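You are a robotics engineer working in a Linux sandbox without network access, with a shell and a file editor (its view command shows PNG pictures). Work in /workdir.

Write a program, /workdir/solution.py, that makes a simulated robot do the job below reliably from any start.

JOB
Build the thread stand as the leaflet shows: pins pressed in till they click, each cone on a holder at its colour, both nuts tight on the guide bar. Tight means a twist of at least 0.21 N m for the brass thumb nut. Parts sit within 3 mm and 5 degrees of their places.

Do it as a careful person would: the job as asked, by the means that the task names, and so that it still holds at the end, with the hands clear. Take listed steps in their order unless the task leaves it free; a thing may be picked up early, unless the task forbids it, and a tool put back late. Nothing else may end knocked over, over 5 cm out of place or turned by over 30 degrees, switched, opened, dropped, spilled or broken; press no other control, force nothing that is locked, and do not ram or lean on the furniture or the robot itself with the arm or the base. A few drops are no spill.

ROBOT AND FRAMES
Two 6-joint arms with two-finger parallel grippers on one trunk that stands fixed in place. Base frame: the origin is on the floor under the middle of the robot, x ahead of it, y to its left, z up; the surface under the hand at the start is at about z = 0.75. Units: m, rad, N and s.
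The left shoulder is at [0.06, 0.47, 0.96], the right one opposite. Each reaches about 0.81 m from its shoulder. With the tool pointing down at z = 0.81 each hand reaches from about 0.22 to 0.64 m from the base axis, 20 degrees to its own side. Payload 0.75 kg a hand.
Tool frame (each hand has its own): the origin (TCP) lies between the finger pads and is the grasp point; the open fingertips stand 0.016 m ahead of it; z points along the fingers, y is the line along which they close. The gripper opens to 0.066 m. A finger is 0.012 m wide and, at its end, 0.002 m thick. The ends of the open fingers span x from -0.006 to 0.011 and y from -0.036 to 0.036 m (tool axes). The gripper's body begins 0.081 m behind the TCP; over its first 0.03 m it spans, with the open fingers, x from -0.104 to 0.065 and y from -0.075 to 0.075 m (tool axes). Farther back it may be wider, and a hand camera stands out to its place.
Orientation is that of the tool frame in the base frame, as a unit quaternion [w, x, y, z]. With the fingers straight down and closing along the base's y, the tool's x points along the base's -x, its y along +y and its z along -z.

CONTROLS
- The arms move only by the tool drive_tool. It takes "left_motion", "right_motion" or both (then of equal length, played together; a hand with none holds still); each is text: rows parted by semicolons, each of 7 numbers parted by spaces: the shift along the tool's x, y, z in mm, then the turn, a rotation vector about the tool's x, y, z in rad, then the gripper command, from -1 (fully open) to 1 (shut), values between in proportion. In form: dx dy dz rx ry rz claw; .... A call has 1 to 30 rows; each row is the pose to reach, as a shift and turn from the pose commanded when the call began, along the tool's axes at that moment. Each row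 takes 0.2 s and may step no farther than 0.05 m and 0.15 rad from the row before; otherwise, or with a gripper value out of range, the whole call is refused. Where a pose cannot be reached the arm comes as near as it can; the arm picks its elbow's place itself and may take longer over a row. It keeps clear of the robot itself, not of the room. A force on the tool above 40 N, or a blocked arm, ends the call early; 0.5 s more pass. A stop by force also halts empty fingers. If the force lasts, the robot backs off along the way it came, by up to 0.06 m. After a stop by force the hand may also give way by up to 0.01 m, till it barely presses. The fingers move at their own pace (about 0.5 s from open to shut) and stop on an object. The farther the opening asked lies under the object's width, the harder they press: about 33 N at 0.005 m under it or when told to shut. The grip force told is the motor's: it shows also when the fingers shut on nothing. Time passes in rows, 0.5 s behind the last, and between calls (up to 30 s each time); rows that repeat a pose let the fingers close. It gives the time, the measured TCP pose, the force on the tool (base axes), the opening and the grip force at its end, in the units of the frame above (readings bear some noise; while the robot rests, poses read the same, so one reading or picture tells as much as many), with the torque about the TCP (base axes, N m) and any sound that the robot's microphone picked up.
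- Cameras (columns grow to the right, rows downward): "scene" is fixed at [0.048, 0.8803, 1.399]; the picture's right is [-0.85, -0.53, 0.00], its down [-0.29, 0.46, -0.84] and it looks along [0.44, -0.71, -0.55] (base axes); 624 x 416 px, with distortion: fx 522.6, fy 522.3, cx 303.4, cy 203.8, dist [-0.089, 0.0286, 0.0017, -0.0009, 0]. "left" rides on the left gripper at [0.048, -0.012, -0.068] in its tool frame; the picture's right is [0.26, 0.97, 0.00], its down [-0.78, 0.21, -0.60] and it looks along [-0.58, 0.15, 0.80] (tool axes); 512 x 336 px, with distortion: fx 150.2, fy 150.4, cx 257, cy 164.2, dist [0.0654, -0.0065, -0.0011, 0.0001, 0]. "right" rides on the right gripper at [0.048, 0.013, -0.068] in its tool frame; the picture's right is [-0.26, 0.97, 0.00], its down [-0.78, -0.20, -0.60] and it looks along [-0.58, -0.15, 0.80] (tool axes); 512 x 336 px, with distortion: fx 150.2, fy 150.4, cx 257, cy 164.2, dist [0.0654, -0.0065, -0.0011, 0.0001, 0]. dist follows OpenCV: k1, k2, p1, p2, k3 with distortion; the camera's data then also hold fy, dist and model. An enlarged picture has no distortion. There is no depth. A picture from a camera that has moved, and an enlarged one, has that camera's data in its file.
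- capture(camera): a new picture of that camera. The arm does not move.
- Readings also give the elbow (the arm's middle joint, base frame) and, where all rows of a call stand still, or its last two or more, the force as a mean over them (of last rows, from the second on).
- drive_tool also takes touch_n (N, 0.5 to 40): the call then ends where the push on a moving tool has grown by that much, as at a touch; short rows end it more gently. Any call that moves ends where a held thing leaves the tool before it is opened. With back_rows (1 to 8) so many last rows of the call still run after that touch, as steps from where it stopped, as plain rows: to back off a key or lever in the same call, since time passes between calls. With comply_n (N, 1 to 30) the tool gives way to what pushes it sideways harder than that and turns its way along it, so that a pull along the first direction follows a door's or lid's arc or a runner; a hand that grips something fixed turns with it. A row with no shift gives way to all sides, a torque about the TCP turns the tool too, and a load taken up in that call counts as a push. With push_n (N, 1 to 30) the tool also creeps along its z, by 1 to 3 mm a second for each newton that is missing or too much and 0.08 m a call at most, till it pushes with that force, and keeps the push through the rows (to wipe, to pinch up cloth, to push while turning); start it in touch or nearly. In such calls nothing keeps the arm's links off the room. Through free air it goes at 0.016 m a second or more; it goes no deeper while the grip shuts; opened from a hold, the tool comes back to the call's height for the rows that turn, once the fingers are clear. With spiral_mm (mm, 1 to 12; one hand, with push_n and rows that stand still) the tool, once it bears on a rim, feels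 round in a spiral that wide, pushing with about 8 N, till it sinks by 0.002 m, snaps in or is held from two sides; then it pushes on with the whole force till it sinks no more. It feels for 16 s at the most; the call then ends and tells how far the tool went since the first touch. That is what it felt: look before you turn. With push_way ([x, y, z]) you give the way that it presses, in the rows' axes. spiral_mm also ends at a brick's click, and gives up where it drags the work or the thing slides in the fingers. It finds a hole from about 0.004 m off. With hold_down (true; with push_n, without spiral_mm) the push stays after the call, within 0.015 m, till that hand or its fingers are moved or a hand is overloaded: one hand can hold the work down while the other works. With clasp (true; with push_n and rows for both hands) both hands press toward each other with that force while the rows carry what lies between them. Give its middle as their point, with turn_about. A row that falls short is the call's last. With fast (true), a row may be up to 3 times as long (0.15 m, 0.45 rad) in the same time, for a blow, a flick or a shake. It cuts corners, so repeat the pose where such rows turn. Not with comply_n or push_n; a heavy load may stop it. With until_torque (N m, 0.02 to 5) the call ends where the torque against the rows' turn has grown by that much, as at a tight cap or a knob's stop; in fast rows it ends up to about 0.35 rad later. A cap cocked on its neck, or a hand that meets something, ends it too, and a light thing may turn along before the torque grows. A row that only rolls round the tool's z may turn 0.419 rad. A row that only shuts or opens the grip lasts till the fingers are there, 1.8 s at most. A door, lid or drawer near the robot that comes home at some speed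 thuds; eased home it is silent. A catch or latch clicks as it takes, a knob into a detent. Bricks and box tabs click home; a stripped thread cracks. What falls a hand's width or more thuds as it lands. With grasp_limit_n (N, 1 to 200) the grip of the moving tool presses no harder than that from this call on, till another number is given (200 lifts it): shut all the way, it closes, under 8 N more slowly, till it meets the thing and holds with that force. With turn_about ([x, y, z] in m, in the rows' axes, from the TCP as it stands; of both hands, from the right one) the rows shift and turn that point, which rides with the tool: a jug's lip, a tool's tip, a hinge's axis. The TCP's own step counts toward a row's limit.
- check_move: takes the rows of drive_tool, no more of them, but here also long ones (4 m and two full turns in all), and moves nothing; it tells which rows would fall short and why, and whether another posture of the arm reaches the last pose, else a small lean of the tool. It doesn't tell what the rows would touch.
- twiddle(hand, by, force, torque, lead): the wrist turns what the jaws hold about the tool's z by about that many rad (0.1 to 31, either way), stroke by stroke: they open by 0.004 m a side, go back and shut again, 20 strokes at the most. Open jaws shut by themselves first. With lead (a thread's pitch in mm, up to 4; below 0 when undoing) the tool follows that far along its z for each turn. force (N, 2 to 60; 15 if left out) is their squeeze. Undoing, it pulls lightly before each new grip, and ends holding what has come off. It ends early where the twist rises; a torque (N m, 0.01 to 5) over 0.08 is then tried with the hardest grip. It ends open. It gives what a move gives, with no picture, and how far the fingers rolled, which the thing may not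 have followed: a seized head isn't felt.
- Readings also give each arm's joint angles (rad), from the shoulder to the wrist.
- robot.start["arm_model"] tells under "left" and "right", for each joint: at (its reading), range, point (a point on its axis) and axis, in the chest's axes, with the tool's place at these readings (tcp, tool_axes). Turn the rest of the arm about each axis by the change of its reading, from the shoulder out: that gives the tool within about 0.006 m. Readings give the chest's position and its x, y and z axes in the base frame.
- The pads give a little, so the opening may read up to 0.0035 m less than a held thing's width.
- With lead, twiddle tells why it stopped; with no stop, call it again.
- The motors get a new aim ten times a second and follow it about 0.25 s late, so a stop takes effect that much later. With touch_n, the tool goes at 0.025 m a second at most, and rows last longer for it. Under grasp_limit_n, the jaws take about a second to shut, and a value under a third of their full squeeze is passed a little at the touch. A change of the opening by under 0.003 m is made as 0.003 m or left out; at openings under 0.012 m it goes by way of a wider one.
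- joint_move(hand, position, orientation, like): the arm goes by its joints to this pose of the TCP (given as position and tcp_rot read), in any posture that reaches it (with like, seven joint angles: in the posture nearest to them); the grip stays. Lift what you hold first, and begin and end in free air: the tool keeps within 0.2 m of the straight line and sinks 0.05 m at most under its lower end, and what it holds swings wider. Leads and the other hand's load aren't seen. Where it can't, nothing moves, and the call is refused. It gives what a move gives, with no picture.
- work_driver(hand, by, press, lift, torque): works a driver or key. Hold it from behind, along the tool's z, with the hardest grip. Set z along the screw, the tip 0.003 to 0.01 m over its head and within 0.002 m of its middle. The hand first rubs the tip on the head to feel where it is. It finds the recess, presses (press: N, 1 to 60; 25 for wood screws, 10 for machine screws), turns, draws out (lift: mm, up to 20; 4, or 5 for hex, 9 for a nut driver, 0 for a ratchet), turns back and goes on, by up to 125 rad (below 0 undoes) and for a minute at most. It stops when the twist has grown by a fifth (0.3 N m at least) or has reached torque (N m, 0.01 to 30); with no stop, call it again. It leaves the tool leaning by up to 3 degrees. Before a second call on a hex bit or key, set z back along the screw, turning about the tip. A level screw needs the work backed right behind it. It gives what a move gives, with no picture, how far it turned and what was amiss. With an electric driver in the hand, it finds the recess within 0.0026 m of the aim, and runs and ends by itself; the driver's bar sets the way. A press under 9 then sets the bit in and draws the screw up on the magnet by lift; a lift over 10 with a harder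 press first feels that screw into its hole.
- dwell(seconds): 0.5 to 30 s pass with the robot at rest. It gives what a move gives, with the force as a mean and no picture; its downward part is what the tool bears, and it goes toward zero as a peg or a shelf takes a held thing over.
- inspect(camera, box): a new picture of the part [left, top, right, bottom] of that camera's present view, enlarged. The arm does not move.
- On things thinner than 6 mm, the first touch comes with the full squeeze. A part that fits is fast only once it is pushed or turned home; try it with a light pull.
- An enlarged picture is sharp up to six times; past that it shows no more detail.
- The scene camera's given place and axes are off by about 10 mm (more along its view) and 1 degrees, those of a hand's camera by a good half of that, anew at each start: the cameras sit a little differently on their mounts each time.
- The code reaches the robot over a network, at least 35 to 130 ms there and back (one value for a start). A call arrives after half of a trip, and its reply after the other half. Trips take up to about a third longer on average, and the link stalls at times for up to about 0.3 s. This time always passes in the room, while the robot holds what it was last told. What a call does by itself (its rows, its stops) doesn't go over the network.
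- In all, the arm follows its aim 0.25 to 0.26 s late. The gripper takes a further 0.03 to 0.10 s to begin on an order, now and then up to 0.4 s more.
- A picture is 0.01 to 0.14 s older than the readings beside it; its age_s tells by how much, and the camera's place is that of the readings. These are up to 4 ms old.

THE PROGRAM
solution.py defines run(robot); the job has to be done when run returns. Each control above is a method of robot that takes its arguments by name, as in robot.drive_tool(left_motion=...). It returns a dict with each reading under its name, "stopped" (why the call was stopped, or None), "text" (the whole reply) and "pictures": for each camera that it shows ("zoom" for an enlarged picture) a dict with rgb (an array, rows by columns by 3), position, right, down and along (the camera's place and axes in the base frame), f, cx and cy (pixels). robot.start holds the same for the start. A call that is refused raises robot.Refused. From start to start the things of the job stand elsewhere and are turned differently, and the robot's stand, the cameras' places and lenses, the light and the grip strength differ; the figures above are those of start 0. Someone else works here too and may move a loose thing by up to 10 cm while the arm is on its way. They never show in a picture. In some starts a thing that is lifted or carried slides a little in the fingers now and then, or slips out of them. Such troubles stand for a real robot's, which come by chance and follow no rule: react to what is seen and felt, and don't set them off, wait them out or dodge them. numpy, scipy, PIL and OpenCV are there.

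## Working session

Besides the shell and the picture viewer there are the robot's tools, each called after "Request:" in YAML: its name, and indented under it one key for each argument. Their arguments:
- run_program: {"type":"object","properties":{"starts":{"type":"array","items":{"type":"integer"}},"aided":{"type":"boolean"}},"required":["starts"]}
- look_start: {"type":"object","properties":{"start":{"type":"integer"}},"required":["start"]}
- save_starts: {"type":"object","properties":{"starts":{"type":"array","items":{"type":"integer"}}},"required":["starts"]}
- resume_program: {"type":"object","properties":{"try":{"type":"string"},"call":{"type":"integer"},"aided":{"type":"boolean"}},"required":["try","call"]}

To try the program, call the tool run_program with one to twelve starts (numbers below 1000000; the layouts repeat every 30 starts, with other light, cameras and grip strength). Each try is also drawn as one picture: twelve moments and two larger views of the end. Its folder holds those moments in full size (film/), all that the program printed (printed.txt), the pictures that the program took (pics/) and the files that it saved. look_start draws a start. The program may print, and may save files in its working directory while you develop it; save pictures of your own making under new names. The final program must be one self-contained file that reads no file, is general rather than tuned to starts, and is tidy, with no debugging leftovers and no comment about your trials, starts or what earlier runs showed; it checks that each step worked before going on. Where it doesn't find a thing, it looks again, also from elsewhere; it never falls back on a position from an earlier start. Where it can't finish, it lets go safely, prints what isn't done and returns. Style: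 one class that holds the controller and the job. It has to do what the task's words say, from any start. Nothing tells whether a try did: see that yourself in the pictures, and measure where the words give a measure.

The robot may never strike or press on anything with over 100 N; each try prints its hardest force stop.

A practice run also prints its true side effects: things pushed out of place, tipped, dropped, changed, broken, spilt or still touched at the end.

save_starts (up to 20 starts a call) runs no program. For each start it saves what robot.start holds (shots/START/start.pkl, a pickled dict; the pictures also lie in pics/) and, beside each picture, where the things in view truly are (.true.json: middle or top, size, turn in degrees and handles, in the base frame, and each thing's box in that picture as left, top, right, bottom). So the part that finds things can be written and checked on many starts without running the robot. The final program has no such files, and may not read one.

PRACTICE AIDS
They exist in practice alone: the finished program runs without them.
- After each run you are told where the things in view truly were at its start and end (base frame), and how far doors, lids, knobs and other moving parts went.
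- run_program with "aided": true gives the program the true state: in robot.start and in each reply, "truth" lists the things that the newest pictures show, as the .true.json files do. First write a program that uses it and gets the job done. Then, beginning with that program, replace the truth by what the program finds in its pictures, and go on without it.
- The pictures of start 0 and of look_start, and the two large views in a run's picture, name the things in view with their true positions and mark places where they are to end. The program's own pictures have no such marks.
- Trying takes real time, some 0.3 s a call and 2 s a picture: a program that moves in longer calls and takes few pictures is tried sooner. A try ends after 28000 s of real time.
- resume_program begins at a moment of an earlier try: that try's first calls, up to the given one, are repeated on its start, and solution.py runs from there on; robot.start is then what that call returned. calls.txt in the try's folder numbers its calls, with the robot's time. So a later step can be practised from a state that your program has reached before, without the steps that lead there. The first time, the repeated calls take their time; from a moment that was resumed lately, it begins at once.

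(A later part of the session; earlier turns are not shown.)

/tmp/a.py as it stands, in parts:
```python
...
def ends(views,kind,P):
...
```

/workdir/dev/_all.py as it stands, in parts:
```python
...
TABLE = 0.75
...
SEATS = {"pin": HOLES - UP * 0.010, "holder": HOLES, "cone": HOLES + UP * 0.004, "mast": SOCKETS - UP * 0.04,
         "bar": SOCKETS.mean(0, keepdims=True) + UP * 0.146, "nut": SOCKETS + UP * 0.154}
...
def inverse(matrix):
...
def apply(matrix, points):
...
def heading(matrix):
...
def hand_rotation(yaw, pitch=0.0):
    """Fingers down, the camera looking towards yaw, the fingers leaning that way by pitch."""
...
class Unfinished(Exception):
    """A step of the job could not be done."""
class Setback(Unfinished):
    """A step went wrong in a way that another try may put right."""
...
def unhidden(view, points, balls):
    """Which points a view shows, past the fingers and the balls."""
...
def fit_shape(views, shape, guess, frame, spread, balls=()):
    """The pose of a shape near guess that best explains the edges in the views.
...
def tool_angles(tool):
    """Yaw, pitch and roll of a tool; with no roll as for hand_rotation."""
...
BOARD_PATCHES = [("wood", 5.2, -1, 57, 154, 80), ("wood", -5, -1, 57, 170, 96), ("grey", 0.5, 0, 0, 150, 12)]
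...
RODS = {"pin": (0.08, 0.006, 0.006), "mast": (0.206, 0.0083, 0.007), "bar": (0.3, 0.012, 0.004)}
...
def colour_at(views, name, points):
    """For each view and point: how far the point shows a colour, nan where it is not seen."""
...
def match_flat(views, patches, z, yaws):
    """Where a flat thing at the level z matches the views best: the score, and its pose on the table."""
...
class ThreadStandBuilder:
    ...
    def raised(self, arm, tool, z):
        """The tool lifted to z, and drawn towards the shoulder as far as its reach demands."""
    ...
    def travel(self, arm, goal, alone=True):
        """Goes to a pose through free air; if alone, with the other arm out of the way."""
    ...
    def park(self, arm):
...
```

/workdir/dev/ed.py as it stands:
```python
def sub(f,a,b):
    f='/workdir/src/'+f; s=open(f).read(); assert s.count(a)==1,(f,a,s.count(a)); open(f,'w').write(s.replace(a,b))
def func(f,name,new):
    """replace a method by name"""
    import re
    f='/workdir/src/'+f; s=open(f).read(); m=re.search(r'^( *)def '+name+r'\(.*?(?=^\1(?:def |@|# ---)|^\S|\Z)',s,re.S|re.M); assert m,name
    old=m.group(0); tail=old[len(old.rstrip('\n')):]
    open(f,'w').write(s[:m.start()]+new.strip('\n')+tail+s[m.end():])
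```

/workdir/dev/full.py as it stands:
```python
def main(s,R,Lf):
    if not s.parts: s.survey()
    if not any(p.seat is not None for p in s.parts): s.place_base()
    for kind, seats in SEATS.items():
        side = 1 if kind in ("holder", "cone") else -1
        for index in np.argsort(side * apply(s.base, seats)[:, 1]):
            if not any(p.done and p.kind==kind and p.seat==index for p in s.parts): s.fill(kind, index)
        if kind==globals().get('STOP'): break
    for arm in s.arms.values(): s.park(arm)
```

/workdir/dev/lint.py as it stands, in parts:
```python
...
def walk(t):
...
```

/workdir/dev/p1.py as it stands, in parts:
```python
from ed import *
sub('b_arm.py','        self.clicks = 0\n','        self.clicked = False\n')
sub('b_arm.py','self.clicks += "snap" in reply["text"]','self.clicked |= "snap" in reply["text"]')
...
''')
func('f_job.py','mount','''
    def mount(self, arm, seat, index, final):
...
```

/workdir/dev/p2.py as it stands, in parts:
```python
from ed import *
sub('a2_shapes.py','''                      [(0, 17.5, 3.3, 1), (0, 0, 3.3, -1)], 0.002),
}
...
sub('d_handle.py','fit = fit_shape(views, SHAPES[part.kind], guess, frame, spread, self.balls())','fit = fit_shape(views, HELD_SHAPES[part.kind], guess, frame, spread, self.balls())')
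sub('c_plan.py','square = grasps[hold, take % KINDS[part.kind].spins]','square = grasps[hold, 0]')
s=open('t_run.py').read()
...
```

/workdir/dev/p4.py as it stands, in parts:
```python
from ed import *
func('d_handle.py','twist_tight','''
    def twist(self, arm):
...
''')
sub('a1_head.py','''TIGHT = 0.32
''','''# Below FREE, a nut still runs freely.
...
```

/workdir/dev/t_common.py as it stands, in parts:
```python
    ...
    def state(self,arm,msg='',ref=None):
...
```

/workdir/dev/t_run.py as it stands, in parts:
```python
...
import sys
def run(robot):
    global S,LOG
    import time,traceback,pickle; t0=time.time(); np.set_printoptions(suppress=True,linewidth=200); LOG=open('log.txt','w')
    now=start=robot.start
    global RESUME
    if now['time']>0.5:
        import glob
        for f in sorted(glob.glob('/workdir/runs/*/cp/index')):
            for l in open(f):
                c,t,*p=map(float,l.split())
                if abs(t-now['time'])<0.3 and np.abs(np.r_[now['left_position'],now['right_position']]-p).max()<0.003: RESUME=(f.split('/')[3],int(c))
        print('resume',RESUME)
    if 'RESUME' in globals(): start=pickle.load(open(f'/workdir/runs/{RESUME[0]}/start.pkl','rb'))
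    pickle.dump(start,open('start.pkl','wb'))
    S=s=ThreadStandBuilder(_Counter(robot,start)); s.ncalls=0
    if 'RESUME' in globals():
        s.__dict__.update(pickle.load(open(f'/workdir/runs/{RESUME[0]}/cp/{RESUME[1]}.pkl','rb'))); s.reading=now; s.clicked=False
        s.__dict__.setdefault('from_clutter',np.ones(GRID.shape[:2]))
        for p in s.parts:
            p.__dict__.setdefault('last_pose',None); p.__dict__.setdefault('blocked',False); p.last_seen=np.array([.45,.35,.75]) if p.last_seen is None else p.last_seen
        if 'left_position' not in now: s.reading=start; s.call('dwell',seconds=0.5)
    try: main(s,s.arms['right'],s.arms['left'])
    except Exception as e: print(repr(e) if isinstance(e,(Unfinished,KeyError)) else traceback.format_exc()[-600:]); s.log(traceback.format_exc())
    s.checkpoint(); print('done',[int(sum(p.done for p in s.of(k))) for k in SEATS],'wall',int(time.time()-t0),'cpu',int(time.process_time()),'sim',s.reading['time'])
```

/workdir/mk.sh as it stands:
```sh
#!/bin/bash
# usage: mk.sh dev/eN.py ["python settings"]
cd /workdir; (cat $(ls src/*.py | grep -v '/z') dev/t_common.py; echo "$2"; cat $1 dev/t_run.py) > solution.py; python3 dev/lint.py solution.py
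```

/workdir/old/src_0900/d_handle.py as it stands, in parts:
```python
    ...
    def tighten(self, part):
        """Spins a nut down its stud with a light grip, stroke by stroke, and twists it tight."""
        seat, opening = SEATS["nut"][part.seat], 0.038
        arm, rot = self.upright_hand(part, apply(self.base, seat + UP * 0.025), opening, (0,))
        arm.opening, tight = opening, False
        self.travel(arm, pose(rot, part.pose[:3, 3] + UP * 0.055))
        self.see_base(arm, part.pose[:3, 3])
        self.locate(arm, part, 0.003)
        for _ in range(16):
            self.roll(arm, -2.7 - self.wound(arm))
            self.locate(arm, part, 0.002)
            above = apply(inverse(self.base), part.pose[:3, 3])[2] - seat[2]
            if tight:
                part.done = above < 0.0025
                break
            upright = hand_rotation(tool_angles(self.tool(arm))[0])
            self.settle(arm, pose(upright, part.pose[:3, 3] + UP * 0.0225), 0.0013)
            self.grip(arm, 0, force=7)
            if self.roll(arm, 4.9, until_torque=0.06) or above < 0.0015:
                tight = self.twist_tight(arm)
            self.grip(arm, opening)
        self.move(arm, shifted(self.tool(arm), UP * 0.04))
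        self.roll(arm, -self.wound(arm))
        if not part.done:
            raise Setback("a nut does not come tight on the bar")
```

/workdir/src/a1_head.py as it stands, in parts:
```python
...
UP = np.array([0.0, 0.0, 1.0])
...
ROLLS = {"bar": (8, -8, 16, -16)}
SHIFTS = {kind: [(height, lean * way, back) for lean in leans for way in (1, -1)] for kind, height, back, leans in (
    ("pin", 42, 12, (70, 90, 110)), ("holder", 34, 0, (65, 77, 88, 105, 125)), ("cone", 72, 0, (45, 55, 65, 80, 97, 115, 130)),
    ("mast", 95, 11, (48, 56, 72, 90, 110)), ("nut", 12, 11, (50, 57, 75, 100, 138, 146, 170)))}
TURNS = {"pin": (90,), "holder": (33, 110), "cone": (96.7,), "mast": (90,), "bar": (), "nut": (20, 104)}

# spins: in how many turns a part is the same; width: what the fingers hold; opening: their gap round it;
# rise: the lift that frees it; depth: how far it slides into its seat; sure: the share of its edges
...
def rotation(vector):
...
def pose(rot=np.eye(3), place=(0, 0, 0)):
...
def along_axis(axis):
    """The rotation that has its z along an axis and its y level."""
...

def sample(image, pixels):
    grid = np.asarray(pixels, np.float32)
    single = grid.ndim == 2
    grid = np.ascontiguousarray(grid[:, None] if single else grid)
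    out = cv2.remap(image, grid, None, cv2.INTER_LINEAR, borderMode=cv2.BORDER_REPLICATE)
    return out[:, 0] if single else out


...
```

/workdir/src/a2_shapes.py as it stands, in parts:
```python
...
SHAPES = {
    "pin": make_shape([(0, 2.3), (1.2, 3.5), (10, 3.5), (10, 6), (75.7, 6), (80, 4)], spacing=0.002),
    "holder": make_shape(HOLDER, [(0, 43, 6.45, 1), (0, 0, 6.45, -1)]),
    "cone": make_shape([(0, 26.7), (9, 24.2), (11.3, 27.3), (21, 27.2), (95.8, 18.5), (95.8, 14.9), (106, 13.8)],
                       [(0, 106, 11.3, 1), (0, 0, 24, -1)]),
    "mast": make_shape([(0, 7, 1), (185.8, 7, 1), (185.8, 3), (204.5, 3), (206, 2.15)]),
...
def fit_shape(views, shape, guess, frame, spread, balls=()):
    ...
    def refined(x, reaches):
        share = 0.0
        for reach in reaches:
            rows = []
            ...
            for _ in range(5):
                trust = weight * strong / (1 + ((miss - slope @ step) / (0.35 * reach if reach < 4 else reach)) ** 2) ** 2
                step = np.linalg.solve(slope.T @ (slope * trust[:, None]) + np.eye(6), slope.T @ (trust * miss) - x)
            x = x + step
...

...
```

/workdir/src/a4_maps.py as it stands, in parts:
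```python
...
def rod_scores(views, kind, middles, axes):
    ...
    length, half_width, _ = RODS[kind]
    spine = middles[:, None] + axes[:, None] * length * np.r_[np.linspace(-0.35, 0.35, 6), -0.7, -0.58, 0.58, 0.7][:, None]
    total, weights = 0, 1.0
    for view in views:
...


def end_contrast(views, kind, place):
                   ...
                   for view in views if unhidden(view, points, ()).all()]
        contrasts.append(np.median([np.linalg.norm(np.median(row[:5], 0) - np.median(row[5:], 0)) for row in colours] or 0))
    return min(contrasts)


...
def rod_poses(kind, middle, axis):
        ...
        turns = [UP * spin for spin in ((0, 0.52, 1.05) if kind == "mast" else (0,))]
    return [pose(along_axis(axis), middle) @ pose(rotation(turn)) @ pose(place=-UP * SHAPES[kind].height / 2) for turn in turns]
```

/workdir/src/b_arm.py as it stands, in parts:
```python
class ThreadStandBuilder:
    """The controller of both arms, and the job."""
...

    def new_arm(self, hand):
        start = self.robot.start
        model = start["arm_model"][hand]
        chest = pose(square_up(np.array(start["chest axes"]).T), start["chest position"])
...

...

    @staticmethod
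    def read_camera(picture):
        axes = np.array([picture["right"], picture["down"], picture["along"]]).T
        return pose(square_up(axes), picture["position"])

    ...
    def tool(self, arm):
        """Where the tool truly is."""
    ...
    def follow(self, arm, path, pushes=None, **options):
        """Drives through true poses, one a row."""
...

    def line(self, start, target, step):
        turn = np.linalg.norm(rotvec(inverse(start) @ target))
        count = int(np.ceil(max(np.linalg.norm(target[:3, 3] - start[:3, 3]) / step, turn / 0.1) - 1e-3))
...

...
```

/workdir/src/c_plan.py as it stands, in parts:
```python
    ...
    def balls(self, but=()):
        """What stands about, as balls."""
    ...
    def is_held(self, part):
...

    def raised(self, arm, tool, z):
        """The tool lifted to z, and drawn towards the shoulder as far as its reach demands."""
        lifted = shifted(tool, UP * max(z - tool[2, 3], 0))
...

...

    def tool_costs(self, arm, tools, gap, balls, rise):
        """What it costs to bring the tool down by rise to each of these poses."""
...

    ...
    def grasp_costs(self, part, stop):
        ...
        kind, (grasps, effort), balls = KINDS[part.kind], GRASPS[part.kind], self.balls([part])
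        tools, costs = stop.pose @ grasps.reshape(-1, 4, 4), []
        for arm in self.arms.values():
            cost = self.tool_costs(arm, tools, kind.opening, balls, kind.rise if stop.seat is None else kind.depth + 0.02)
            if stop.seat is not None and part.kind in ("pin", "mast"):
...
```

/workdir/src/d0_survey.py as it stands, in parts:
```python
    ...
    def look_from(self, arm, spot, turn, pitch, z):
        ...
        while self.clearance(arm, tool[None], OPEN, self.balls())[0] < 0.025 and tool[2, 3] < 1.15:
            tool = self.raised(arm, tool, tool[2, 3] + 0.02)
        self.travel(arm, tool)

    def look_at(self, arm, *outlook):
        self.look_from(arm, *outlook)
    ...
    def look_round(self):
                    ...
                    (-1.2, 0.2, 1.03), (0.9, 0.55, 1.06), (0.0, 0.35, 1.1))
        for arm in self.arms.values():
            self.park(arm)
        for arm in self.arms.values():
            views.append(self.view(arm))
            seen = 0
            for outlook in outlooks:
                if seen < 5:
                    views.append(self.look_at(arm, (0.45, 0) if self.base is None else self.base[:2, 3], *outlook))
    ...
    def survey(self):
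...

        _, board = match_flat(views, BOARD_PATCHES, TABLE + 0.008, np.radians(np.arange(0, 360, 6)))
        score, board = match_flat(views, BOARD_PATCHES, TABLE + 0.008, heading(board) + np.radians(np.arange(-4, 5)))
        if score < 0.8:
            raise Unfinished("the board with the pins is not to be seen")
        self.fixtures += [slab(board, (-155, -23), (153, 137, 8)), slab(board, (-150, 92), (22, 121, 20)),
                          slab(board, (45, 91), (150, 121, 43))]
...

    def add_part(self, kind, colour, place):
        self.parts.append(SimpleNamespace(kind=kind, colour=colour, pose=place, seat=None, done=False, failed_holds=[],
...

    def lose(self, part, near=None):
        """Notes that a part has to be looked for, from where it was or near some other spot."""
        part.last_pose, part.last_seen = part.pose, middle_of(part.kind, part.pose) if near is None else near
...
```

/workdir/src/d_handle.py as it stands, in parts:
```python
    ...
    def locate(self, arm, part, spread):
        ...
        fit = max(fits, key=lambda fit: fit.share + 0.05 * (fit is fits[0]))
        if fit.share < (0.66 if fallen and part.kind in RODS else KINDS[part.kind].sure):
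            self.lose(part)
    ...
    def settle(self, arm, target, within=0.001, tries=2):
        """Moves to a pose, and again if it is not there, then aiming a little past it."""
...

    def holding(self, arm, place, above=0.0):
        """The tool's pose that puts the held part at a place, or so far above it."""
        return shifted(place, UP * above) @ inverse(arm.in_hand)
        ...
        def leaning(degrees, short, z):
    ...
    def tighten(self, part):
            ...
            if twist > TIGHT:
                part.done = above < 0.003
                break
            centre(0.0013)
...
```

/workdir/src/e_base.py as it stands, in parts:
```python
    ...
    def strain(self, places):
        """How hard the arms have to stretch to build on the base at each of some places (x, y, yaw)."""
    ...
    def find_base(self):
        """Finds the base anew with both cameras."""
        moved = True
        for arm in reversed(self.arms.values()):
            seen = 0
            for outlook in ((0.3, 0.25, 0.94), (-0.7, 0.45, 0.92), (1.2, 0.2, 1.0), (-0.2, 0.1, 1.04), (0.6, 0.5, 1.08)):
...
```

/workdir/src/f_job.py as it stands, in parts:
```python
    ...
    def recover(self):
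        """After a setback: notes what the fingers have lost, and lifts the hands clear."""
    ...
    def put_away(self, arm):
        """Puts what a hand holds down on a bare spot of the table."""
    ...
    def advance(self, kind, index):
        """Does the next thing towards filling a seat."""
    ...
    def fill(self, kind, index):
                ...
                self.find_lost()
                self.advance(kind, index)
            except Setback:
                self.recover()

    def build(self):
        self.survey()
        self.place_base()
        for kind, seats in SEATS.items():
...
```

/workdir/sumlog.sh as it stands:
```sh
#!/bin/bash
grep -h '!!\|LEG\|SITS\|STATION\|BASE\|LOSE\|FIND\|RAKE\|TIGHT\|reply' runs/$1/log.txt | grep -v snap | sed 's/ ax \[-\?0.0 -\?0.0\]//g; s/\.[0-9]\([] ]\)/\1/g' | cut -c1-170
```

```bash
cd /workdir/dev && python3 - <<'E'
from ed import *
sub('d0_survey.py','''            tool = self.raised(arm, tool, tool[2, 3] + 0.02)
        self.travel(arm, tool)
''','''            tool = self.raised(arm, tool, tool[2, 3] + 0.02)
        with suppress(Setback):
            self.travel(arm, tool)
''')
sub('d0_survey.py','''        _, board = match_flat(views, BOARD_PATCHES, TABLE + 0.008, np.radians(np.arange(0, 360, 6)))
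        score, board = match_flat(views, BOARD_PATCHES, TABLE + 0.008, heading(board) + np.radians(np.arange(-4, 5)))
        if score < 0.8:
            raise Unfinished("the board with the pins is not to be seen")
''','''        board = self.find_board(views)
''')
sub('d0_survey.py','''    def add_part(''','''    def find_board(self, views):
        """Where the board with the pins lies. Looks from further sides while the views leave doubt."""
        outlooks = [(0.9, 0.3, 1.08), (-0.4, 0.3, 1.08), (0.3, 0.0, 1.1)]
        while True:
            _, board = match_flat(views, BOARD_PATCHES, TABLE + 0.008, np.radians(np.arange(0, 360, 6)))
            score, board = match_flat(views, BOARD_PATCHES, TABLE + 0.008, heading(board) + np.radians(np.arange(-4, 5)))
            if score > 0.8:
                return board
            if not outlooks:
                raise Unfinished("the board with the pins is not to be seen")
            views = [*views, self.look_at(self.arms["right"], (0.35, -0.32), *outlooks.pop())]

    def add_part(''')
sub('f_job.py','''        for arm in self.arms.values():
            self.park(arm)
''','''
    def stand_down(self):
        """Puts down what the hands still hold, and takes them out of the way."""
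        with suppress(Unfinished, self.robot.Refused):
            self.recover()
        for arm in self.arms.values():
            with suppress(Unfinished, self.robot.Refused):
                if arm.held is not None:
                    self.put_away(arm)
        for arm in self.arms.values():
            with suppress(Unfinished, self.robot.Refused):
                self.park(arm)

    def left_undone(self):
        """For each kind of part that is not all fitted, how many are missing."""
        missing = {kind: len(seats) - sum(part.done for part in self.parts if part.kind == kind)
                   for kind, seats in SEATS.items()}
        return ", ".join(f"{count} x {kind}" for kind, count in missing.items() if count)
''')
sub('f_job.py','''    def build(self):
''','''    def build(self):
        """The whole job, in the leaflet's order."""
''')
sub('f_job.py','''                self.advance(kind, index)
            except Setback:''','''                self.advance(kind, index)
            except (Setback, self.robot.Refused):''')
open('/workdir/src/z_run.py','w').write('''

def run(robot):
    builder = ThreadStandBuilder(robot)
    try:
        builder.build()
        print("The thread stand is built.")
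    except (Unfinished, robot.Refused) as trouble:
        print(f"Stopped: {trouble}. Not fitted: {builder.left_undone()}.")
    finally:
        builder.stand_down()
''')
E
cd /workdir; grep ADVANCE runs/053_start145/log.txt | tail -9; grep ADVANCE runs/053_start140/log.txt | sed -n '8,12p'; ./sumlog.sh 053_start140 | grep -A6 'left the tool'
```

```text
657 c469 ADVANCE mast 1
707 c511 ADVANCE mast 0
750 c551 ADVANCE bar 0
784 c578 ADVANCE nut 1
798 c588 ADVANCE nut 1
825 c611 ADVANCE nut 1
944 c683 ADVANCE nut 0
961 c694 ADVANCE nut 0
986 c714 ADVANCE nut 0
335 c220 ADVANCE holder 0
364 c239 ADVANCE holder 0
396 c264 ADVANCE holder 1
430 c289 ADVANCE holder 2
456 c310 ADVANCE holder 3
473 c322    reply drive_tool ['stopped in row 22 (left hand): the held thing left the tool; the commanded pose is now the measured one']
473 c322 !! Setback a move was cut short: stopped in row 22 (left hand): the held thing left the tool; the commanded pose is now the measured one
473 c322   LOSE holder grey None [240 278 758] ax [-0 0] yaw 0
486 c329   FIND holder grey ['[390 155 778] ax [-7 -53] yaw 82']
486 c329  LEG holder [390 155 778] ax [-7 -53] yaw 82 None
486 c329   LOSE holder grey None [390 155 778] ax [-7 -53] yaw 82
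486 c329 !! Setback a holder is out of reach
504 c336   FIND holder grey ['[391 154 778] ax [-7 -53] yaw 82']
```

```bash
cd /workdir; cat runs/053_start140/cp/index | cut -d' ' -f1 | tr '\n' ' '; ./mk.sh dev/full.py "STOP='holder'"
```

```text
35 67 95 125 136 165 178 207 220 239 264 289 310 329 336 343 350 357 364 371 378 385 392 399 406 413 415 ok 2382 lines
```

Request:
resume_program:
  try: "053_start140"
  call: 329

```text
start 140: the program ran to its end; ended at 591 s after 71 calls; force stops 0; side effects: none; picture: runs/062_start140/film.png
truly, at the start (base frame, m): thread stand base middle [0.382, 0.028, 0.778], turned 106.0 degrees; cone holder middle [0.24, 0.275, 0.779], turned -90.0 degrees; red thread cone middle [0.404, 0.479, 0.803], turned 161.0 degrees; cone holder middle [0.32, 0.275, 0.779], turned -90.0 degrees; yellow thread cone middle [0.24, 0.365, 0.811], turned -90.0 degrees; cone holder middle [0.403, 0.307, 0.779], turned -4.0 degrees; green thread cone middle [0.506, 0.358, 0.811], turned 171.0 degrees; cone holder middle [0.483, 0.247, 0.779], turned 95.0 degrees; blue thread cone middle [0.314, 0.475, 0.803], turned 135.0 degrees; square mast middle [0.323, -0.385, 0.861], turned -92.0 degrees; square mast middle [0.32, -0.449, 0.861], turned -92.0 degrees; thread guide bar middle [0.219, -0.317, 0.772], turned -92.0 degrees; spool pin middle [0.33, -0.189, 0.8], turned -92.0 degrees; spool pin middle [0.328, -0.234, 0.8], turned -92.0 degrees; spool pin middle [0.327, -0.279, 0.8], turned -92.0 degrees; spool pin middle [0.325, -0.324, 0.8], turned -92.0 degrees
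truly, at the end (base frame, m): thread stand base middle [0.36, -0.005, 0.778], turned 128.0 degrees; cone holder middle [0.304, 0.088, 0.787], turned -179.0 degrees; red thread cone middle [0.404, 0.479, 0.803], turned 161.0 degrees; cone holder middle [0.348, 0.031, 0.787], turned -96.0 degrees; yellow thread cone middle [0.24, 0.365, 0.811], turned -90.0 degrees; cone holder middle [0.393, -0.025, 0.787], turned -116.0 degrees; green thread cone middle [0.506, 0.358, 0.811], turned 171.0 degrees; cone holder middle [0.436, -0.083, 0.787], turned 74.0 degrees; blue thread cone middle [0.314, 0.475, 0.803], turned 135.0 degrees; square mast middle [0.323, -0.385, 0.861], turned -92.0 degrees; square mast middle [0.32, -0.449, 0.861], turned -92.0 degrees; thread guide bar middle [0.219, -0.317, 0.772], turned -92.0 degrees; spool pin middle [0.304, 0.088, 0.796], turned -106.0 degrees; spool pin middle [0.349, 0.031, 0.796], turned -124.0 degrees; spool pin middle [0.436, -0.083, 0.796], turned 85.0 degrees; brass thumb nut middle [0.274, -0.269, 0.766], turned -92.0 degrees
resume ('053_start140', 329)
540 c365 !! Setback a holder is not where it was
done [4, 4, 0, 0, 0, 0] wall 132 cpu 7 sim 591.1
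```

```bash
cd /workdir; ./sumlog.sh $(ls runs | tail -1) | cut -c1-150 | tail -30; ./mk.sh dev/dropfull.py "SEED=3; DROPS=dict(nut=[0.6,None,0.9],bar=[0.3])"
```

```text
486 c329  LEG holder [390 155 778] ax [-7 -53] yaw 82 cost 23 left grasp 34 [-98 -4 0] to None [510 479 779] ax [0 53] yaw -90
515 c348  LEG holder [512 478 778] ax [0 54] yaw -90 cost 12 left grasp 34 [90 -44 -0] to None [510 488 766] ax [0 31] yaw 90
540 c365   LOSE holder grey None [511 489 766] ax [0 31] yaw 90
540 c365 !! Setback a holder is not where it was
556 c376   FIND holder grey 135 ['[512 488 751] yaw 0']
556 c377  LEG holder [512 488 751] yaw 0 cost 3 left grasp 34 [0 5 0] to 3 [306 91 765] ax [-0 0] yaw -22
587 c399   SITS holder True [0 -0 0] ax [0 0] yaw -153
ok 2396 lines
```

Request:
resume_program:
  try: "053_start145"
  call: 551

```text
start 145: the program ran to its end; ended at 1235 s after 274 calls; force stops 0; side effects: none; picture: runs/063_start145/film.png
truly, at the start (base frame, m): thread stand base middle [0.397, -0.018, 0.778], turned 141.0 degrees; cone holder middle [0.29, 0.225, 0.779], turned -90.0 degrees; red thread cone middle [0.45, 0.315, 0.811], turned -90.0 degrees; cone holder middle [0.37, 0.225, 0.779], turned -90.0 degrees; yellow thread cone middle [0.29, 0.315, 0.811], turned -90.0 degrees; cone holder middle [0.45, 0.225, 0.779], turned -90.0 degrees; green thread cone middle [0.537, 0.401, 0.803], turned -115.0 degrees; cone holder middle [0.579, 0.22, 0.778], turned 82.0 degrees; blue thread cone middle [0.359, 0.385, 0.807], turned -1.0 degrees; square mast middle [0.371, -0.43, 0.861], turned -92.0 degrees; square mast middle [0.369, -0.494, 0.861], turned -92.0 degrees; thread guide bar middle [0.268, -0.363, 0.772], turned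 -92.0 degrees; spool pin middle [0.378, -0.234, 0.8], turned -92.0 degrees; spool pin middle [0.377, -0.279, 0.8], turned -92.0 degrees; spool pin middle [0.375, -0.324, 0.8], turned -92.0 degrees; spool pin middle [0.373, -0.369, 0.8], turned -92.0 degrees
truly, at the end (base frame, m): thread stand base middle [0.388, -0.051, 0.778], turned 142.0 degrees; cone holder middle [0.481, -0.108, 0.787], turned -14.0 degrees; red thread cone middle [0.48, -0.107, 0.823], turned 123.0 degrees; cone holder middle [0.368, -0.018, 0.787], turned 178.0 degrees; yellow thread cone middle [0.424, -0.064, 0.823], turned 156.0 degrees; cone holder middle [0.311, 0.026, 0.787], turned -67.0 degrees; green thread cone middle [0.368, -0.018, 0.823], turned -159.0 degrees; cone holder middle [0.424, -0.063, 0.787], turned 2.0 degrees; blue thread cone middle [0.311, 0.026, 0.823], turned -132.0 degrees; square mast middle [0.465, -0.171, 0.869], turned -38.0 degrees; square mast middle [0.253, -0.004, 0.869], turned -128.0 degrees; thread guide bar middle [0.359, -0.088, 0.956], turned -38.0 degrees; spool pin middle [0.311, 0.026, 0.796], turned -111.0 degrees; spool pin middle [0.368, -0.018, 0.796], turned -126.0 degrees; spool pin middle [0.424, -0.063, 0.797], turned 42.0 degrees; brass thumb nut middle [0.141, -0.088, 0.054], turned 47.0 degrees
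resume ('053_start145', 551)
770 c566 !! Setback TEST DROP bar
831 c610 !! Setback a nut lies otherwise than it seemed
849 c625 !! Setback TEST DROP nut
930 c670 !! Setback a nut is not where it was
1235 c825 !! Unfinished a nut is not to be found
Unfinished('a nut is not to be found')
done [4, 4, 4, 2, 1, 0] wall 514 cpu 18 sim 1235.2
```

```bash
cd /workdir; ./sumlog.sh $(ls runs | tail -1) | cut -c1-150 | tail -40
```

```text
750 c552  LEG bar [260 -360 768] yaw -93 cost 3 right grasp 17 [87 -0 0] to 0 [352 -95 952] ax [-0 -0] yaw 141
768 c565    reply drive_tool ['heard: thud']
770 c566 !! Setback TEST DROP bar
770 c566   LOSE bar grey None [259 -363 768] ax [-0 0] yaw -92
790 c578  LEG bar [257 -357 770] ax [-1 0] yaw -92 cost 3 right grasp 17 [88 -0 7] to 0 [353 -91 951] ax [-0 -0] yaw 141
820 c602   SITS bar True [-0 -0 -0] ax [-0 -0] yaw -0
820 c604  LEG nut [315 -317 758] yaw -93 cost 4 right grasp 21 [27 -0 0] to 1 [248 -6 960] yaw 141
831 c610 !! Setback a nut lies otherwise than it seemed
834 c613  LEG nut [331 -334 757] yaw 0 cost 4 right grasp 21 [15 -0 0] to 1 [248 -6 960] yaw 141
847 c624    reply drive_tool ['heard: thud']
849 c625    reply drive_tool ['heard: thud']
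849 c625 !! Setback TEST DROP nut
849 c625   LOSE nut yellow None [331 -334 757] ax [0 -0] yaw -1
868 c636   FIND nut yellow 220 []
887 c646   FIND nut yellow 221 []
904 c655   FIND nut yellow 222 []
925 c665   FIND nut yellow 223 ['[316 -407 759] yaw 0']
925 c667  LEG nut [312 -377 758] yaw -93 cost 5 right grasp 21 [87 -0 0] to 1 [248 -6 960] yaw 141
930 c670   LOSE nut yellow None [312 -377 758] yaw -93
930 c670 !! Setback a nut is not where it was
950 c681   FIND nut yellow 225 []
969 c691   FIND nut yellow 226 []
985 c700   FIND nut yellow 227 []
1007 c710   FIND nut yellow 228 []
1024 c719   FIND nut yellow 229 []
1041 c728   FIND nut yellow 230 []
1058 c737   FIND nut yellow 231 []
1081 c747   FIND nut yellow 232 []
1103 c757   FIND nut yellow 233 []
1120 c766   FIND nut yellow 234 []
1140 c776   FIND nut yellow 235 []
1157 c785   FIND nut yellow 236 []
1176 c795   FIND nut yellow 237 []
1193 c805   FIND nut yellow 238 []
1212 c815   FIND nut yellow 239 []
1235 c825   FIND nut yellow 240 []
1235 c825 !! Unfinished a nut is not to be found
```

```bash
cd /workdir; ./mk.sh dev/dropfull.py "SEED=11; DROPS=dict(mast=[0.15],nut=[None,0.3])"
```

```text
ok 2396 lines
```

Request:
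resume_program:
  try: "053_start145"
  call: 511

```text
start 145: the program ran to its end; ended at 1241 s after 341 calls; force stops 0; side effects: none; picture: runs/064_start145/film.png
truly, at the start (base frame, m): thread stand base middle [0.397, -0.018, 0.778], turned 141.0 degrees; cone holder middle [0.29, 0.225, 0.779], turned -90.0 degrees; red thread cone middle [0.45, 0.315, 0.811], turned -90.0 degrees; cone holder middle [0.37, 0.225, 0.779], turned -90.0 degrees; yellow thread cone middle [0.29, 0.315, 0.811], turned -90.0 degrees; cone holder middle [0.45, 0.225, 0.779], turned -90.0 degrees; green thread cone middle [0.537, 0.401, 0.803], turned -115.0 degrees; cone holder middle [0.579, 0.22, 0.778], turned 82.0 degrees; blue thread cone middle [0.359, 0.385, 0.807], turned -1.0 degrees; square mast middle [0.371, -0.43, 0.861], turned -92.0 degrees; square mast middle [0.369, -0.494, 0.861], turned -92.0 degrees; thread guide bar middle [0.268, -0.363, 0.772], turned -92.0 degrees; spool pin middle [0.378, -0.234, 0.8], turned -92.0 degrees; spool pin middle [0.377, -0.279, 0.8], turned -92.0 degrees; spool pin middle [0.375, -0.324, 0.8], turned -92.0 degrees; spool pin middle [0.373, -0.369, 0.8], turned -92.0 degrees
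truly, at the end (base frame, m): thread stand base middle [0.388, -0.051, 0.778], turned 142.0 degrees; cone holder middle [0.481, -0.108, 0.787], turned -14.0 degrees; red thread cone middle [0.48, -0.107, 0.823], turned 123.0 degrees; cone holder middle [0.368, -0.018, 0.787], turned 178.0 degrees; yellow thread cone middle [0.424, -0.064, 0.823], turned 156.0 degrees; cone holder middle [0.311, 0.026, 0.787], turned -67.0 degrees; green thread cone middle [0.368, -0.018, 0.823], turned -159.0 degrees; cone holder middle [0.424, -0.063, 0.787], turned 2.0 degrees; blue thread cone middle [0.311, 0.026, 0.823], turned -132.0 degrees; square mast middle [0.465, -0.171, 0.869], turned -129.0 degrees; square mast middle [0.253, -0.003, 0.869], turned -128.0 degrees; thread guide bar middle [0.359, -0.087, 0.956], turned -38.0 degrees; spool pin middle [0.311, 0.026, 0.796], turned -111.0 degrees; spool pin middle [0.368, -0.018, 0.796], turned -126.0 degrees; spool pin middle [0.424, -0.063, 0.797], turned 42.0 degrees; brass thumb nut middle [0.253, -0.003, 0.968], turned -22.0 degrees
resume ('053_start145', 511)
722 c522 !! Setback TEST DROP mast
880 c630 !! Setback a nut lies otherwise than it seemed
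1027 c718 !! Setback a nut is not where it was
1065 c743 !! Setback TEST DROP nut
done [4, 4, 4, 2, 1, 2] wall 958 cpu 29 sim 1241.5
```

```bash
cd /workdir; ./sumlog.sh $(ls runs | tail -1) | cut -c1-150 | grep -v 'FIND.*\(None\|\[\]\)' | tail -40
```

```text
708 c512  LEG mast [362 -430 758] yaw -93 cost 3 right grasp 137 [-3 15 -0] to 0 [461 -174 765] ax [-0 -0] yaw 51
721 c521    reply drive_tool ['heard: thud']
722 c522 !! Setback TEST DROP mast
722 c522   LOSE mast grey None [360 -434 756] ax [1 -0] yaw -93
740 c533   FIND mast 192 [440 -425 757] ax [-54 17] yaw 155
740 c534  LEG mast [440 -425 757] ax [-54 17] yaw 155 cost 16 right grasp 101 [161 -26 -1] to None [450 -320 750] yaw -90
785 c554  LEG mast [450 -314 749] yaw -88 cost 3 right grasp 137 [2 15 0] to 0 [461 -174 765] ax [-0 -0] yaw 51
829 c593   SITS mast True [0 -2 0] ax [0 -0] yaw -91
829 c594  LEG bar [260 -360 768] yaw -93 cost 3 right grasp 17 [87 -0 0] to 0 [352 -96 953] ax [-0 -0] yaw 141
870 c622   SITS bar True [-0 -0 -0] ax [-0 0] yaw 0
870 c624  LEG nut [315 -317 758] yaw -93 cost 4 right grasp 21 [27 -0 0] to 1 [248 -6 960] yaw 141
880 c630 !! Setback a nut lies otherwise than it seemed
884 c633  LEG nut [339 -331 757] yaw 0 cost 4 right grasp 21 [0 -0 0] to 1 [248 -6 960] yaw 141
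1004 c698    reply drive_tool ['stopped in row 13 (right hand): the torque grew by the amount asked; the commanded pose is now the measured one']
1016 c709   TIGHT 0.35 -2.56
1021 c715  LEG nut [312 -377 758] yaw -93 cost 4 right grasp 21 [12 -0 0] to 0 [460 -174 959] ax [0 -0] yaw -39
1027 c718   LOSE nut yellow None [312 -377 758] yaw -93
1027 c718 !! Setback a nut is not where it was
1045 c729   FIND nut yellow 247 ['[325 -405 759] yaw 0']
1045 c729  LEG nut [325 -405 759] yaw 0 cost 4 right grasp 21 [-15 -0 0] to 0 [460 -174 959] ax [0 -0] yaw -39
1064 c742    reply drive_tool ['heard: thud']
1065 c743 !! Setback TEST DROP nut
1065 c743   LOSE nut yellow None [325 -406 757] ax [0 -0] yaw 0
1082 c754   FIND nut yellow 251 ['[355 -306 765] ax [-33 25] yaw 142']
1082 c755  LEG nut [355 -306 765] ax [-33 25] yaw 142 cost 8 right grasp 21 [124 -36 -14] to 0 [460 -174 959] ax [0 -0] yaw -39
1220 c832    reply drive_tool ['stopped in row 13 (right hand): the torque grew by the amount asked; the commanded pose is now the measured one']
1233 c846   TIGHT 0 -2.44
```

```bash
cd /workdir/dev && grep -h TIGHT ../runs/064_start145/log.txt; python3 - <<'E'
from ed import *
sub('d_handle.py','''                part.done = above < 0.003
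                break''','''                part.done, part.twist = above < 0.003, twist
                break''')
sub('z_run.py','''        print("The thread stand is built.")
''','''        twists = " and ".join(f"{part.twist:.2f}" for part in builder.parts if part.kind == "nut")
        print(f"The thread stand is built. The nuts were tightened with {twists} N m at the wrist.")
''')
E
cd /workdir; cat > mkfinal.sh <<'E'
#!/bin/bash
cd /workdir; cat src/*.py > solution.py; python3 dev/lint.py solution.py
E
chmod +x mkfinal.sh; ./mkfinal.sh; python3 - <<'E'
import ast,re,collections
src=open('/workdir/solution.py').read(); t=ast.parse(src)
names=[n.name for n in ast.walk(t) if isinstance(n,(ast.FunctionDef,ast.ClassDef))]+[x.id for n in t.body if isinstance(n,ast.Assign) for tt in n.targets for x in ast.walk(tt) if isinstance(x,ast.Name)]+[a.asname or a.name for n in t.body if isinstance(n,(ast.Import,ast.ImportFrom)) for a in n.names]
print('unused',[n for n in names if len(re.findall(r'\b'+n+r'\b',src))<2])
for f in ast.walk(t):
    if isinstance(f,ast.FunctionDef):
        st={x.id for x in ast.walk(f) if isinstance(x,ast.Name) and isinstance(x.ctx,ast.Store)}|{a.arg for a in f.args.args}
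        ld={x.id for x in ast.walk(f) if isinstance(x,ast.Name) and isinstance(x.ctx,ast.Load)}
        if st-ld-{'_'}: print(f.name,st-ld-{'_'})
L=src.split('\n'); print('long',[(i+1,len(l)) for i,l in enumerate(L) if len(l)>120])
print([i+1 for i in range(len(L)-3) if L[i]==L[i+1]==L[i+2]==''])
print([f.name for f in ast.walk(t) if isinstance(f,ast.FunctionDef) and not ast.get_docstring(f) and len(f.body)>3])
E
```

```text
1016 c709   TIGHT 0.35 -2.56
1233 c846   TIGHT 0.4 -2.44
ok 2279 lines
unused ['on_level', 'run', '__init__']
line {'self'}
raised {'self'}
lose {'self'}
holding {'self'}
long [(62, 127), (467, 122), (768, 123), (790, 124), (819, 128), (1249, 122), (1470, 121), (1501, 124), (1523, 121), (1542, 128), (1547, 126), (1587, 122), (1589, 121), (1609, 123), (1864, 128), (1885, 123), (1983, 123), (2035, 122), (2105, 121)]
[278]
['sample', '__init__', 'new_arm', 'misses', 'ends_on']
```

```bash
cd /workdir/dev && python3 - <<'E'
from ed import *
import re
func('a1_head.py','on_level','')
s=open('/workdir/src/a1_head.py').read(); s=re.sub(r'\n{4,}','\n\n\n',s).rstrip('\n')+'\n'; open('/workdir/src/a1_head.py','w').write(s)
sub('a1_head.py','''SHIFTS = {kind: [(height, lean * way, back) for lean in leans for way in (1, -1)] for kind, height, back, leans in (
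    ("pin", 42, 12, (70, 90, 110)), ("holder", 34, 0, (65, 77, 88, 105, 125)), ("cone", 72, 0, (45, 55, 65, 80, 97, 115, 130)),
    ("mast", 95, 11, (48, 56, 72, 90, 110)), ("nut", 12, 11, (50, 57, 75, 100, 138, 146, 170)))}''','''SHIFTS = {kind: [(height, lean * way, back) for lean in leans for way in (1, -1)] for kind, height, back, leans in (
    ("pin", 42, 12, (70, 90, 110)),
    ("holder", 34, 0, (65, 77, 88, 105, 125)),
    ("cone", 72, 0, (45, 55, 65, 80, 97, 115, 130)),
    ("mast", 95, 11, (48, 56, 72, 90, 110)),
    ("nut", 12, 11, (50, 57, 75, 100, 138, 146, 170)))}''')
sub('a1_head.py','''def sample(image, pixels):
''','''def sample(image, pixels):
    """The values of an image between its pixels."""
''')
sub('a2_shapes.py','''                trust = weight * strong / (1 + ((miss - slope @ step) / (0.35 * reach if reach < 4 else reach)) ** 2) ** 2
''','''                width = 0.35 * reach if reach < 4 else reach
                trust = weight * strong / (1 + ((miss - slope @ step) / width) ** 2) ** 2
''')
sub('a4_maps.py','''    spine = middles[:, None] + axes[:, None] * length * np.r_[np.linspace(-0.35, 0.35, 6), -0.7, -0.58, 0.58, 0.7][:, None]
''','''    steps = length * np.r_[np.linspace(-0.35, 0.35, 6), -0.7, -0.58, 0.58, 0.7]
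    spine = middles[:, None] + axes[:, None] * steps[:, None]
''')
sub('a4_maps.py','''        contrasts.append(np.median([np.linalg.norm(np.median(row[:5], 0) - np.median(row[5:], 0)) for row in colours] or 0))
''','''        changes = [np.linalg.norm(np.median(row[:5], 0) - np.median(row[5:], 0)) for row in colours]
        contrasts.append(np.median(changes or 0))
''')
sub('a4_maps.py','''    return [pose(along_axis(axis), middle) @ pose(rotation(turn)) @ pose(place=-UP * SHAPES[kind].height / 2) for turn in turns]''','''    foot = pose(place=-UP * SHAPES[kind].height / 2)
    return [pose(along_axis(axis), middle) @ pose(rotation(turn)) @ foot for turn in turns]''')
sub('b_arm.py','''    def new_arm(self, hand):
''','''    def new_arm(self, hand):
        """An arm's model, its errors as far as they are known, and its state."""
''')
sub('b_arm.py','''    def line(self, start, target, step):
''','''    @staticmethod
    def line(start, target, step):
''')
sub('c_plan.py','''    def raised(self, arm, tool, z):
''','''    @staticmethod
    def raised(arm, tool, z):
''')
sub('d0_survey.py','''    def lose(self, part, near=None):
''','''    @staticmethod
    def lose(part, near=None):
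''')
sub('d_handle.py','''    def holding(self, arm, place, above=0.0):
''','''    @staticmethod
    def holding(arm, place, above=0.0):
''')
E
cd /workdir; ./mkfinal.sh; awk 'length>120 {print FILENAME": "$0}' src/*.py
```

```text
ok 2285 lines
src/c_plan.py:             cost = self.tool_costs(arm, tools, kind.opening, balls, kind.rise if stop.seat is None else kind.depth + 0.02)
src/d0_survey.py:             score, board = match_flat(views, BOARD_PATCHES, TABLE + 0.008, heading(board) + np.radians(np.arange(-4, 5)))
src/d0_survey.py:                     share = np.mean([fit_shape([view], shape, fit.pose, pose(place=middle), [0.0015] * 3 + [0.01] * 3).share
src/d0_survey.py:             fresh = all(np.linalg.norm(middle - other) > 0.15 * length or abs(axis @ way) < 0.97 for other, way in tried)
src/d0_survey.py:                   for seat in range(len(SEATS[part.kind])) if seat not in taken for rise in np.arange(0.002, kind.depth, 0.012)]
src/d0_survey.py:                 fit = fit_shape(views, SHAPES[part.kind], place, place, (0.002, 0.002, 0.005, 0.02, 0.02, 0.02), self.balls())
src/d0_survey.py:             if part.kind in ("holder", "cone") and part.seat is None and part.pose is not None and not self.is_held(part):
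src/d0_survey.py:                 if unhidden(view, spine, self.balls([part])).all() and np.linalg.norm(spine[2] - view.pose[:3, 3]) < 0.4:
src/d_handle.py:         frame, sink = pose(place=middle), 0.001 if fallen and part.kind in RODS else min(spread, 0.004 if loose else 0.002)
src/d_handle.py:             self.follow(arm, [leaning(7, max(2.5 + 2 * z, -2.4), z) for z in (*np.arange(1, -2.6, -0.5), -3.5, -4.5, -5.5, -6)])
src/d_handle.py:             level = self.base @ pose(np.c_[along, np.cross(UP, along), UP] @ seat[:3, :3], ends.mean(0)) @ inverse(in_hand)
src/d_handle.py:             self.settle(arm, pose(hand_rotation(tool_angles(self.tool(arm))[0]), part.pose[:3, 3] + UP * 0.021), within, 3)
src/e_base.py:         cost = self.strain(places) + 1.5 * (places - here)[:, 2] ** 2 + 3 * np.linalg.norm((places - here)[:, :2], axis=1)
src/e_base.py:             for outlook in ((0.3, 0.25, 0.94), (-0.7, 0.45, 0.92), (1.2, 0.2, 1.0), (-0.2, 0.1, 1.04), (0.6, 0.5, 1.08)):
```

```bash
cd /workdir/dev && python3 - <<'E'
from ed import *
sub('c_plan.py','''        tools, costs = stop.pose @ grasps.reshape(-1, 4, 4), []
''','''        tools, costs = stop.pose @ grasps.reshape(-1, 4, 4), []
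        rise = kind.rise if stop.seat is None else kind.depth + 0.02
''')
sub('c_plan.py','''balls, kind.rise if stop.seat is None else kind.depth + 0.02)''','''balls, rise)''')
sub('d0_survey.py','''            _, board = match_flat(views, BOARD_PATCHES, TABLE + 0.008, np.radians(np.arange(0, 360, 6)))
            score, board = match_flat(views, BOARD_PATCHES, TABLE + 0.008, heading(board) + np.radians(np.arange(-4, 5)))
''','''            yaw = heading(match_flat(views, BOARD_PATCHES, TABLE + 0.008, np.radians(np.arange(0, 360, 6)))[1])
            score, board = match_flat(views, BOARD_PATCHES, TABLE + 0.008, yaw + np.radians(np.arange(-4, 5)))
''')
sub('d0_survey.py','''                    share = np.mean([fit_shape([view], shape, fit.pose, pose(place=middle), [0.0015] * 3 + [0.01] * 3).share
                                     for view in near])
''','''                    slack = [0.0015] * 3 + [0.01] * 3
                    singly = [fit_shape([view], shape, fit.pose, pose(place=middle), slack) for view in near]
                    share = np.mean([single.share for single in singly])
''')
sub('d0_survey.py','''            fresh = all(np.linalg.norm(middle - other) > 0.15 * length or abs(axis @ way) < 0.97 for other, way in tried)
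''','''            fresh = all(np.linalg.norm(middle - at) > 0.15 * length or abs(axis @ way) < 0.97 for at, way in tried)
''')
sub('d0_survey.py','''                  for seat in range(len(SEATS[part.kind])) if seat not in taken for rise in np.arange(0.002, kind.depth, 0.012)]
''','''                  for seat in range(len(SEATS[part.kind])) if seat not in taken
                  for rise in np.arange(0.002, kind.depth, 0.012)]
''')
sub('d0_survey.py','''                fit = fit_shape(views, SHAPES[part.kind], place, place, (0.002, 0.002, 0.005, 0.02, 0.02, 0.02), self.balls())
''','''                spread = (0.002, 0.002, 0.005, 0.02, 0.02, 0.02)
                fit = fit_shape(views, SHAPES[part.kind], place, place, spread, self.balls())
''')
sub('d0_survey.py','''            if part.kind in ("holder", "cone") and part.seat is None and part.pose is not None and not self.is_held(part):
                spine = apply(part.pose, UP * SHAPES[part.kind].height * np.linspace(0.15, 0.75, 5)[:, None])
                if unhidden(view, spine, self.balls([part])).all() and np.linalg.norm(spine[2] - view.pose[:3, 3]) < 0.4:
                    if colour_at([view], "cloth", spine).mean() > 0.7:
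                        self.lose(part)
                        raise Setback(f"a {part.kind} has been moved")
''','''            if part.kind not in ("holder", "cone") or part.seat is not None or part.pose is None or self.is_held(part):
                continue
            spine = apply(part.pose, UP * SHAPES[part.kind].height * np.linspace(0.15, 0.75, 5)[:, None])
            shown = unhidden(view, spine, self.balls([part])).all() and np.linalg.norm(spine[2] - view.pose[:3, 3]) < 0.4
            if shown and colour_at([view], "cloth", spine).mean() > 0.7:
                self.lose(part)
                raise Setback(f"a {part.kind} has been moved")
'''.replace("shown = unhidden(view, spine, self.balls([part])).all() and np.linalg.norm(spine[2] - view.pose[:3, 3]) < 0.4","near = np.linalg.norm(spine[2] - view.pose[:3, 3]) < 0.4").replace("if shown and colour_at","shown = near and unhidden(view, spine, self.balls([part])).all()\n            if shown and colour_at"))
sub('d_handle.py','''        frame, sink = pose(place=middle), 0.001 if fallen and part.kind in RODS else min(spread, 0.004 if loose else 0.002)
''','''        lying_rod, frame = fallen and part.kind in RODS, pose(place=middle)
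        sink = 0.001 if lying_rod else min(spread, 0.004 if loose else 0.002)
''')
sub('d_handle.py','(0.66 if fallen and part.kind in RODS else','(0.66 if lying_rod else')
sub('d_handle.py','''            self.follow(arm, [leaning(7, max(2.5 + 2 * z, -2.4), z) for z in (*np.arange(1, -2.6, -0.5), -3.5, -4.5, -5.5, -6)])
''','''            dip = (*np.arange(1, -2.6, -0.5), -3.5, -4.5, -5.5, -6)
            self.follow(arm, [leaning(7, max(2.5 + 2 * z, -2.4), z) for z in dip])
''')
sub('d_handle.py','''            level = self.base @ pose(np.c_[along, np.cross(UP, along), UP] @ seat[:3, :3], ends.mean(0)) @ inverse(in_hand)
''','''            rot = np.c_[along, np.cross(UP, along), UP] @ seat[:3, :3]
            level = self.base @ pose(rot, ends.mean(0)) @ inverse(in_hand)
''')
sub('d_handle.py','''            self.settle(arm, pose(hand_rotation(tool_angles(self.tool(arm))[0]), part.pose[:3, 3] + UP * 0.021), within, 3)
''','''            upright = hand_rotation(tool_angles(self.tool(arm))[0])
            self.settle(arm, pose(upright, part.pose[:3, 3] + UP * 0.021), within, 3)
''')
sub('e_base.py','''        cost = self.strain(places) + 1.5 * (places - here)[:, 2] ** 2 + 3 * np.linalg.norm((places - here)[:, :2], axis=1)
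''','''        change = places - here
        cost = self.strain(places) + 1.5 * change[:, 2] ** 2 + 3 * np.linalg.norm(change[:, :2], axis=1)
''')
sub('e_base.py','''        moved = True
''','''        moved = True
        outlooks = ((0.3, 0.25, 0.94), (-0.7, 0.45, 0.92), (1.2, 0.2, 1.0), (-0.2, 0.1, 1.04), (0.6, 0.5, 1.08))
''')
sub('e_base.py','''            for outlook in ((0.3, 0.25, 0.94), (-0.7, 0.45, 0.92), (1.2, 0.2, 1.0), (-0.2, 0.1, 1.04), (0.6, 0.5, 1.08)):
''','''            for outlook in outlooks:
''')
E
cd /workdir; ./mkfinal.sh; awk 'length>120 {print FILENAME": "$0}' src/*.py; cp -r src old/src_1700; ./mk.sh dev/full.py
```

```text
ok 2297 lines
ok 2400 lines
```

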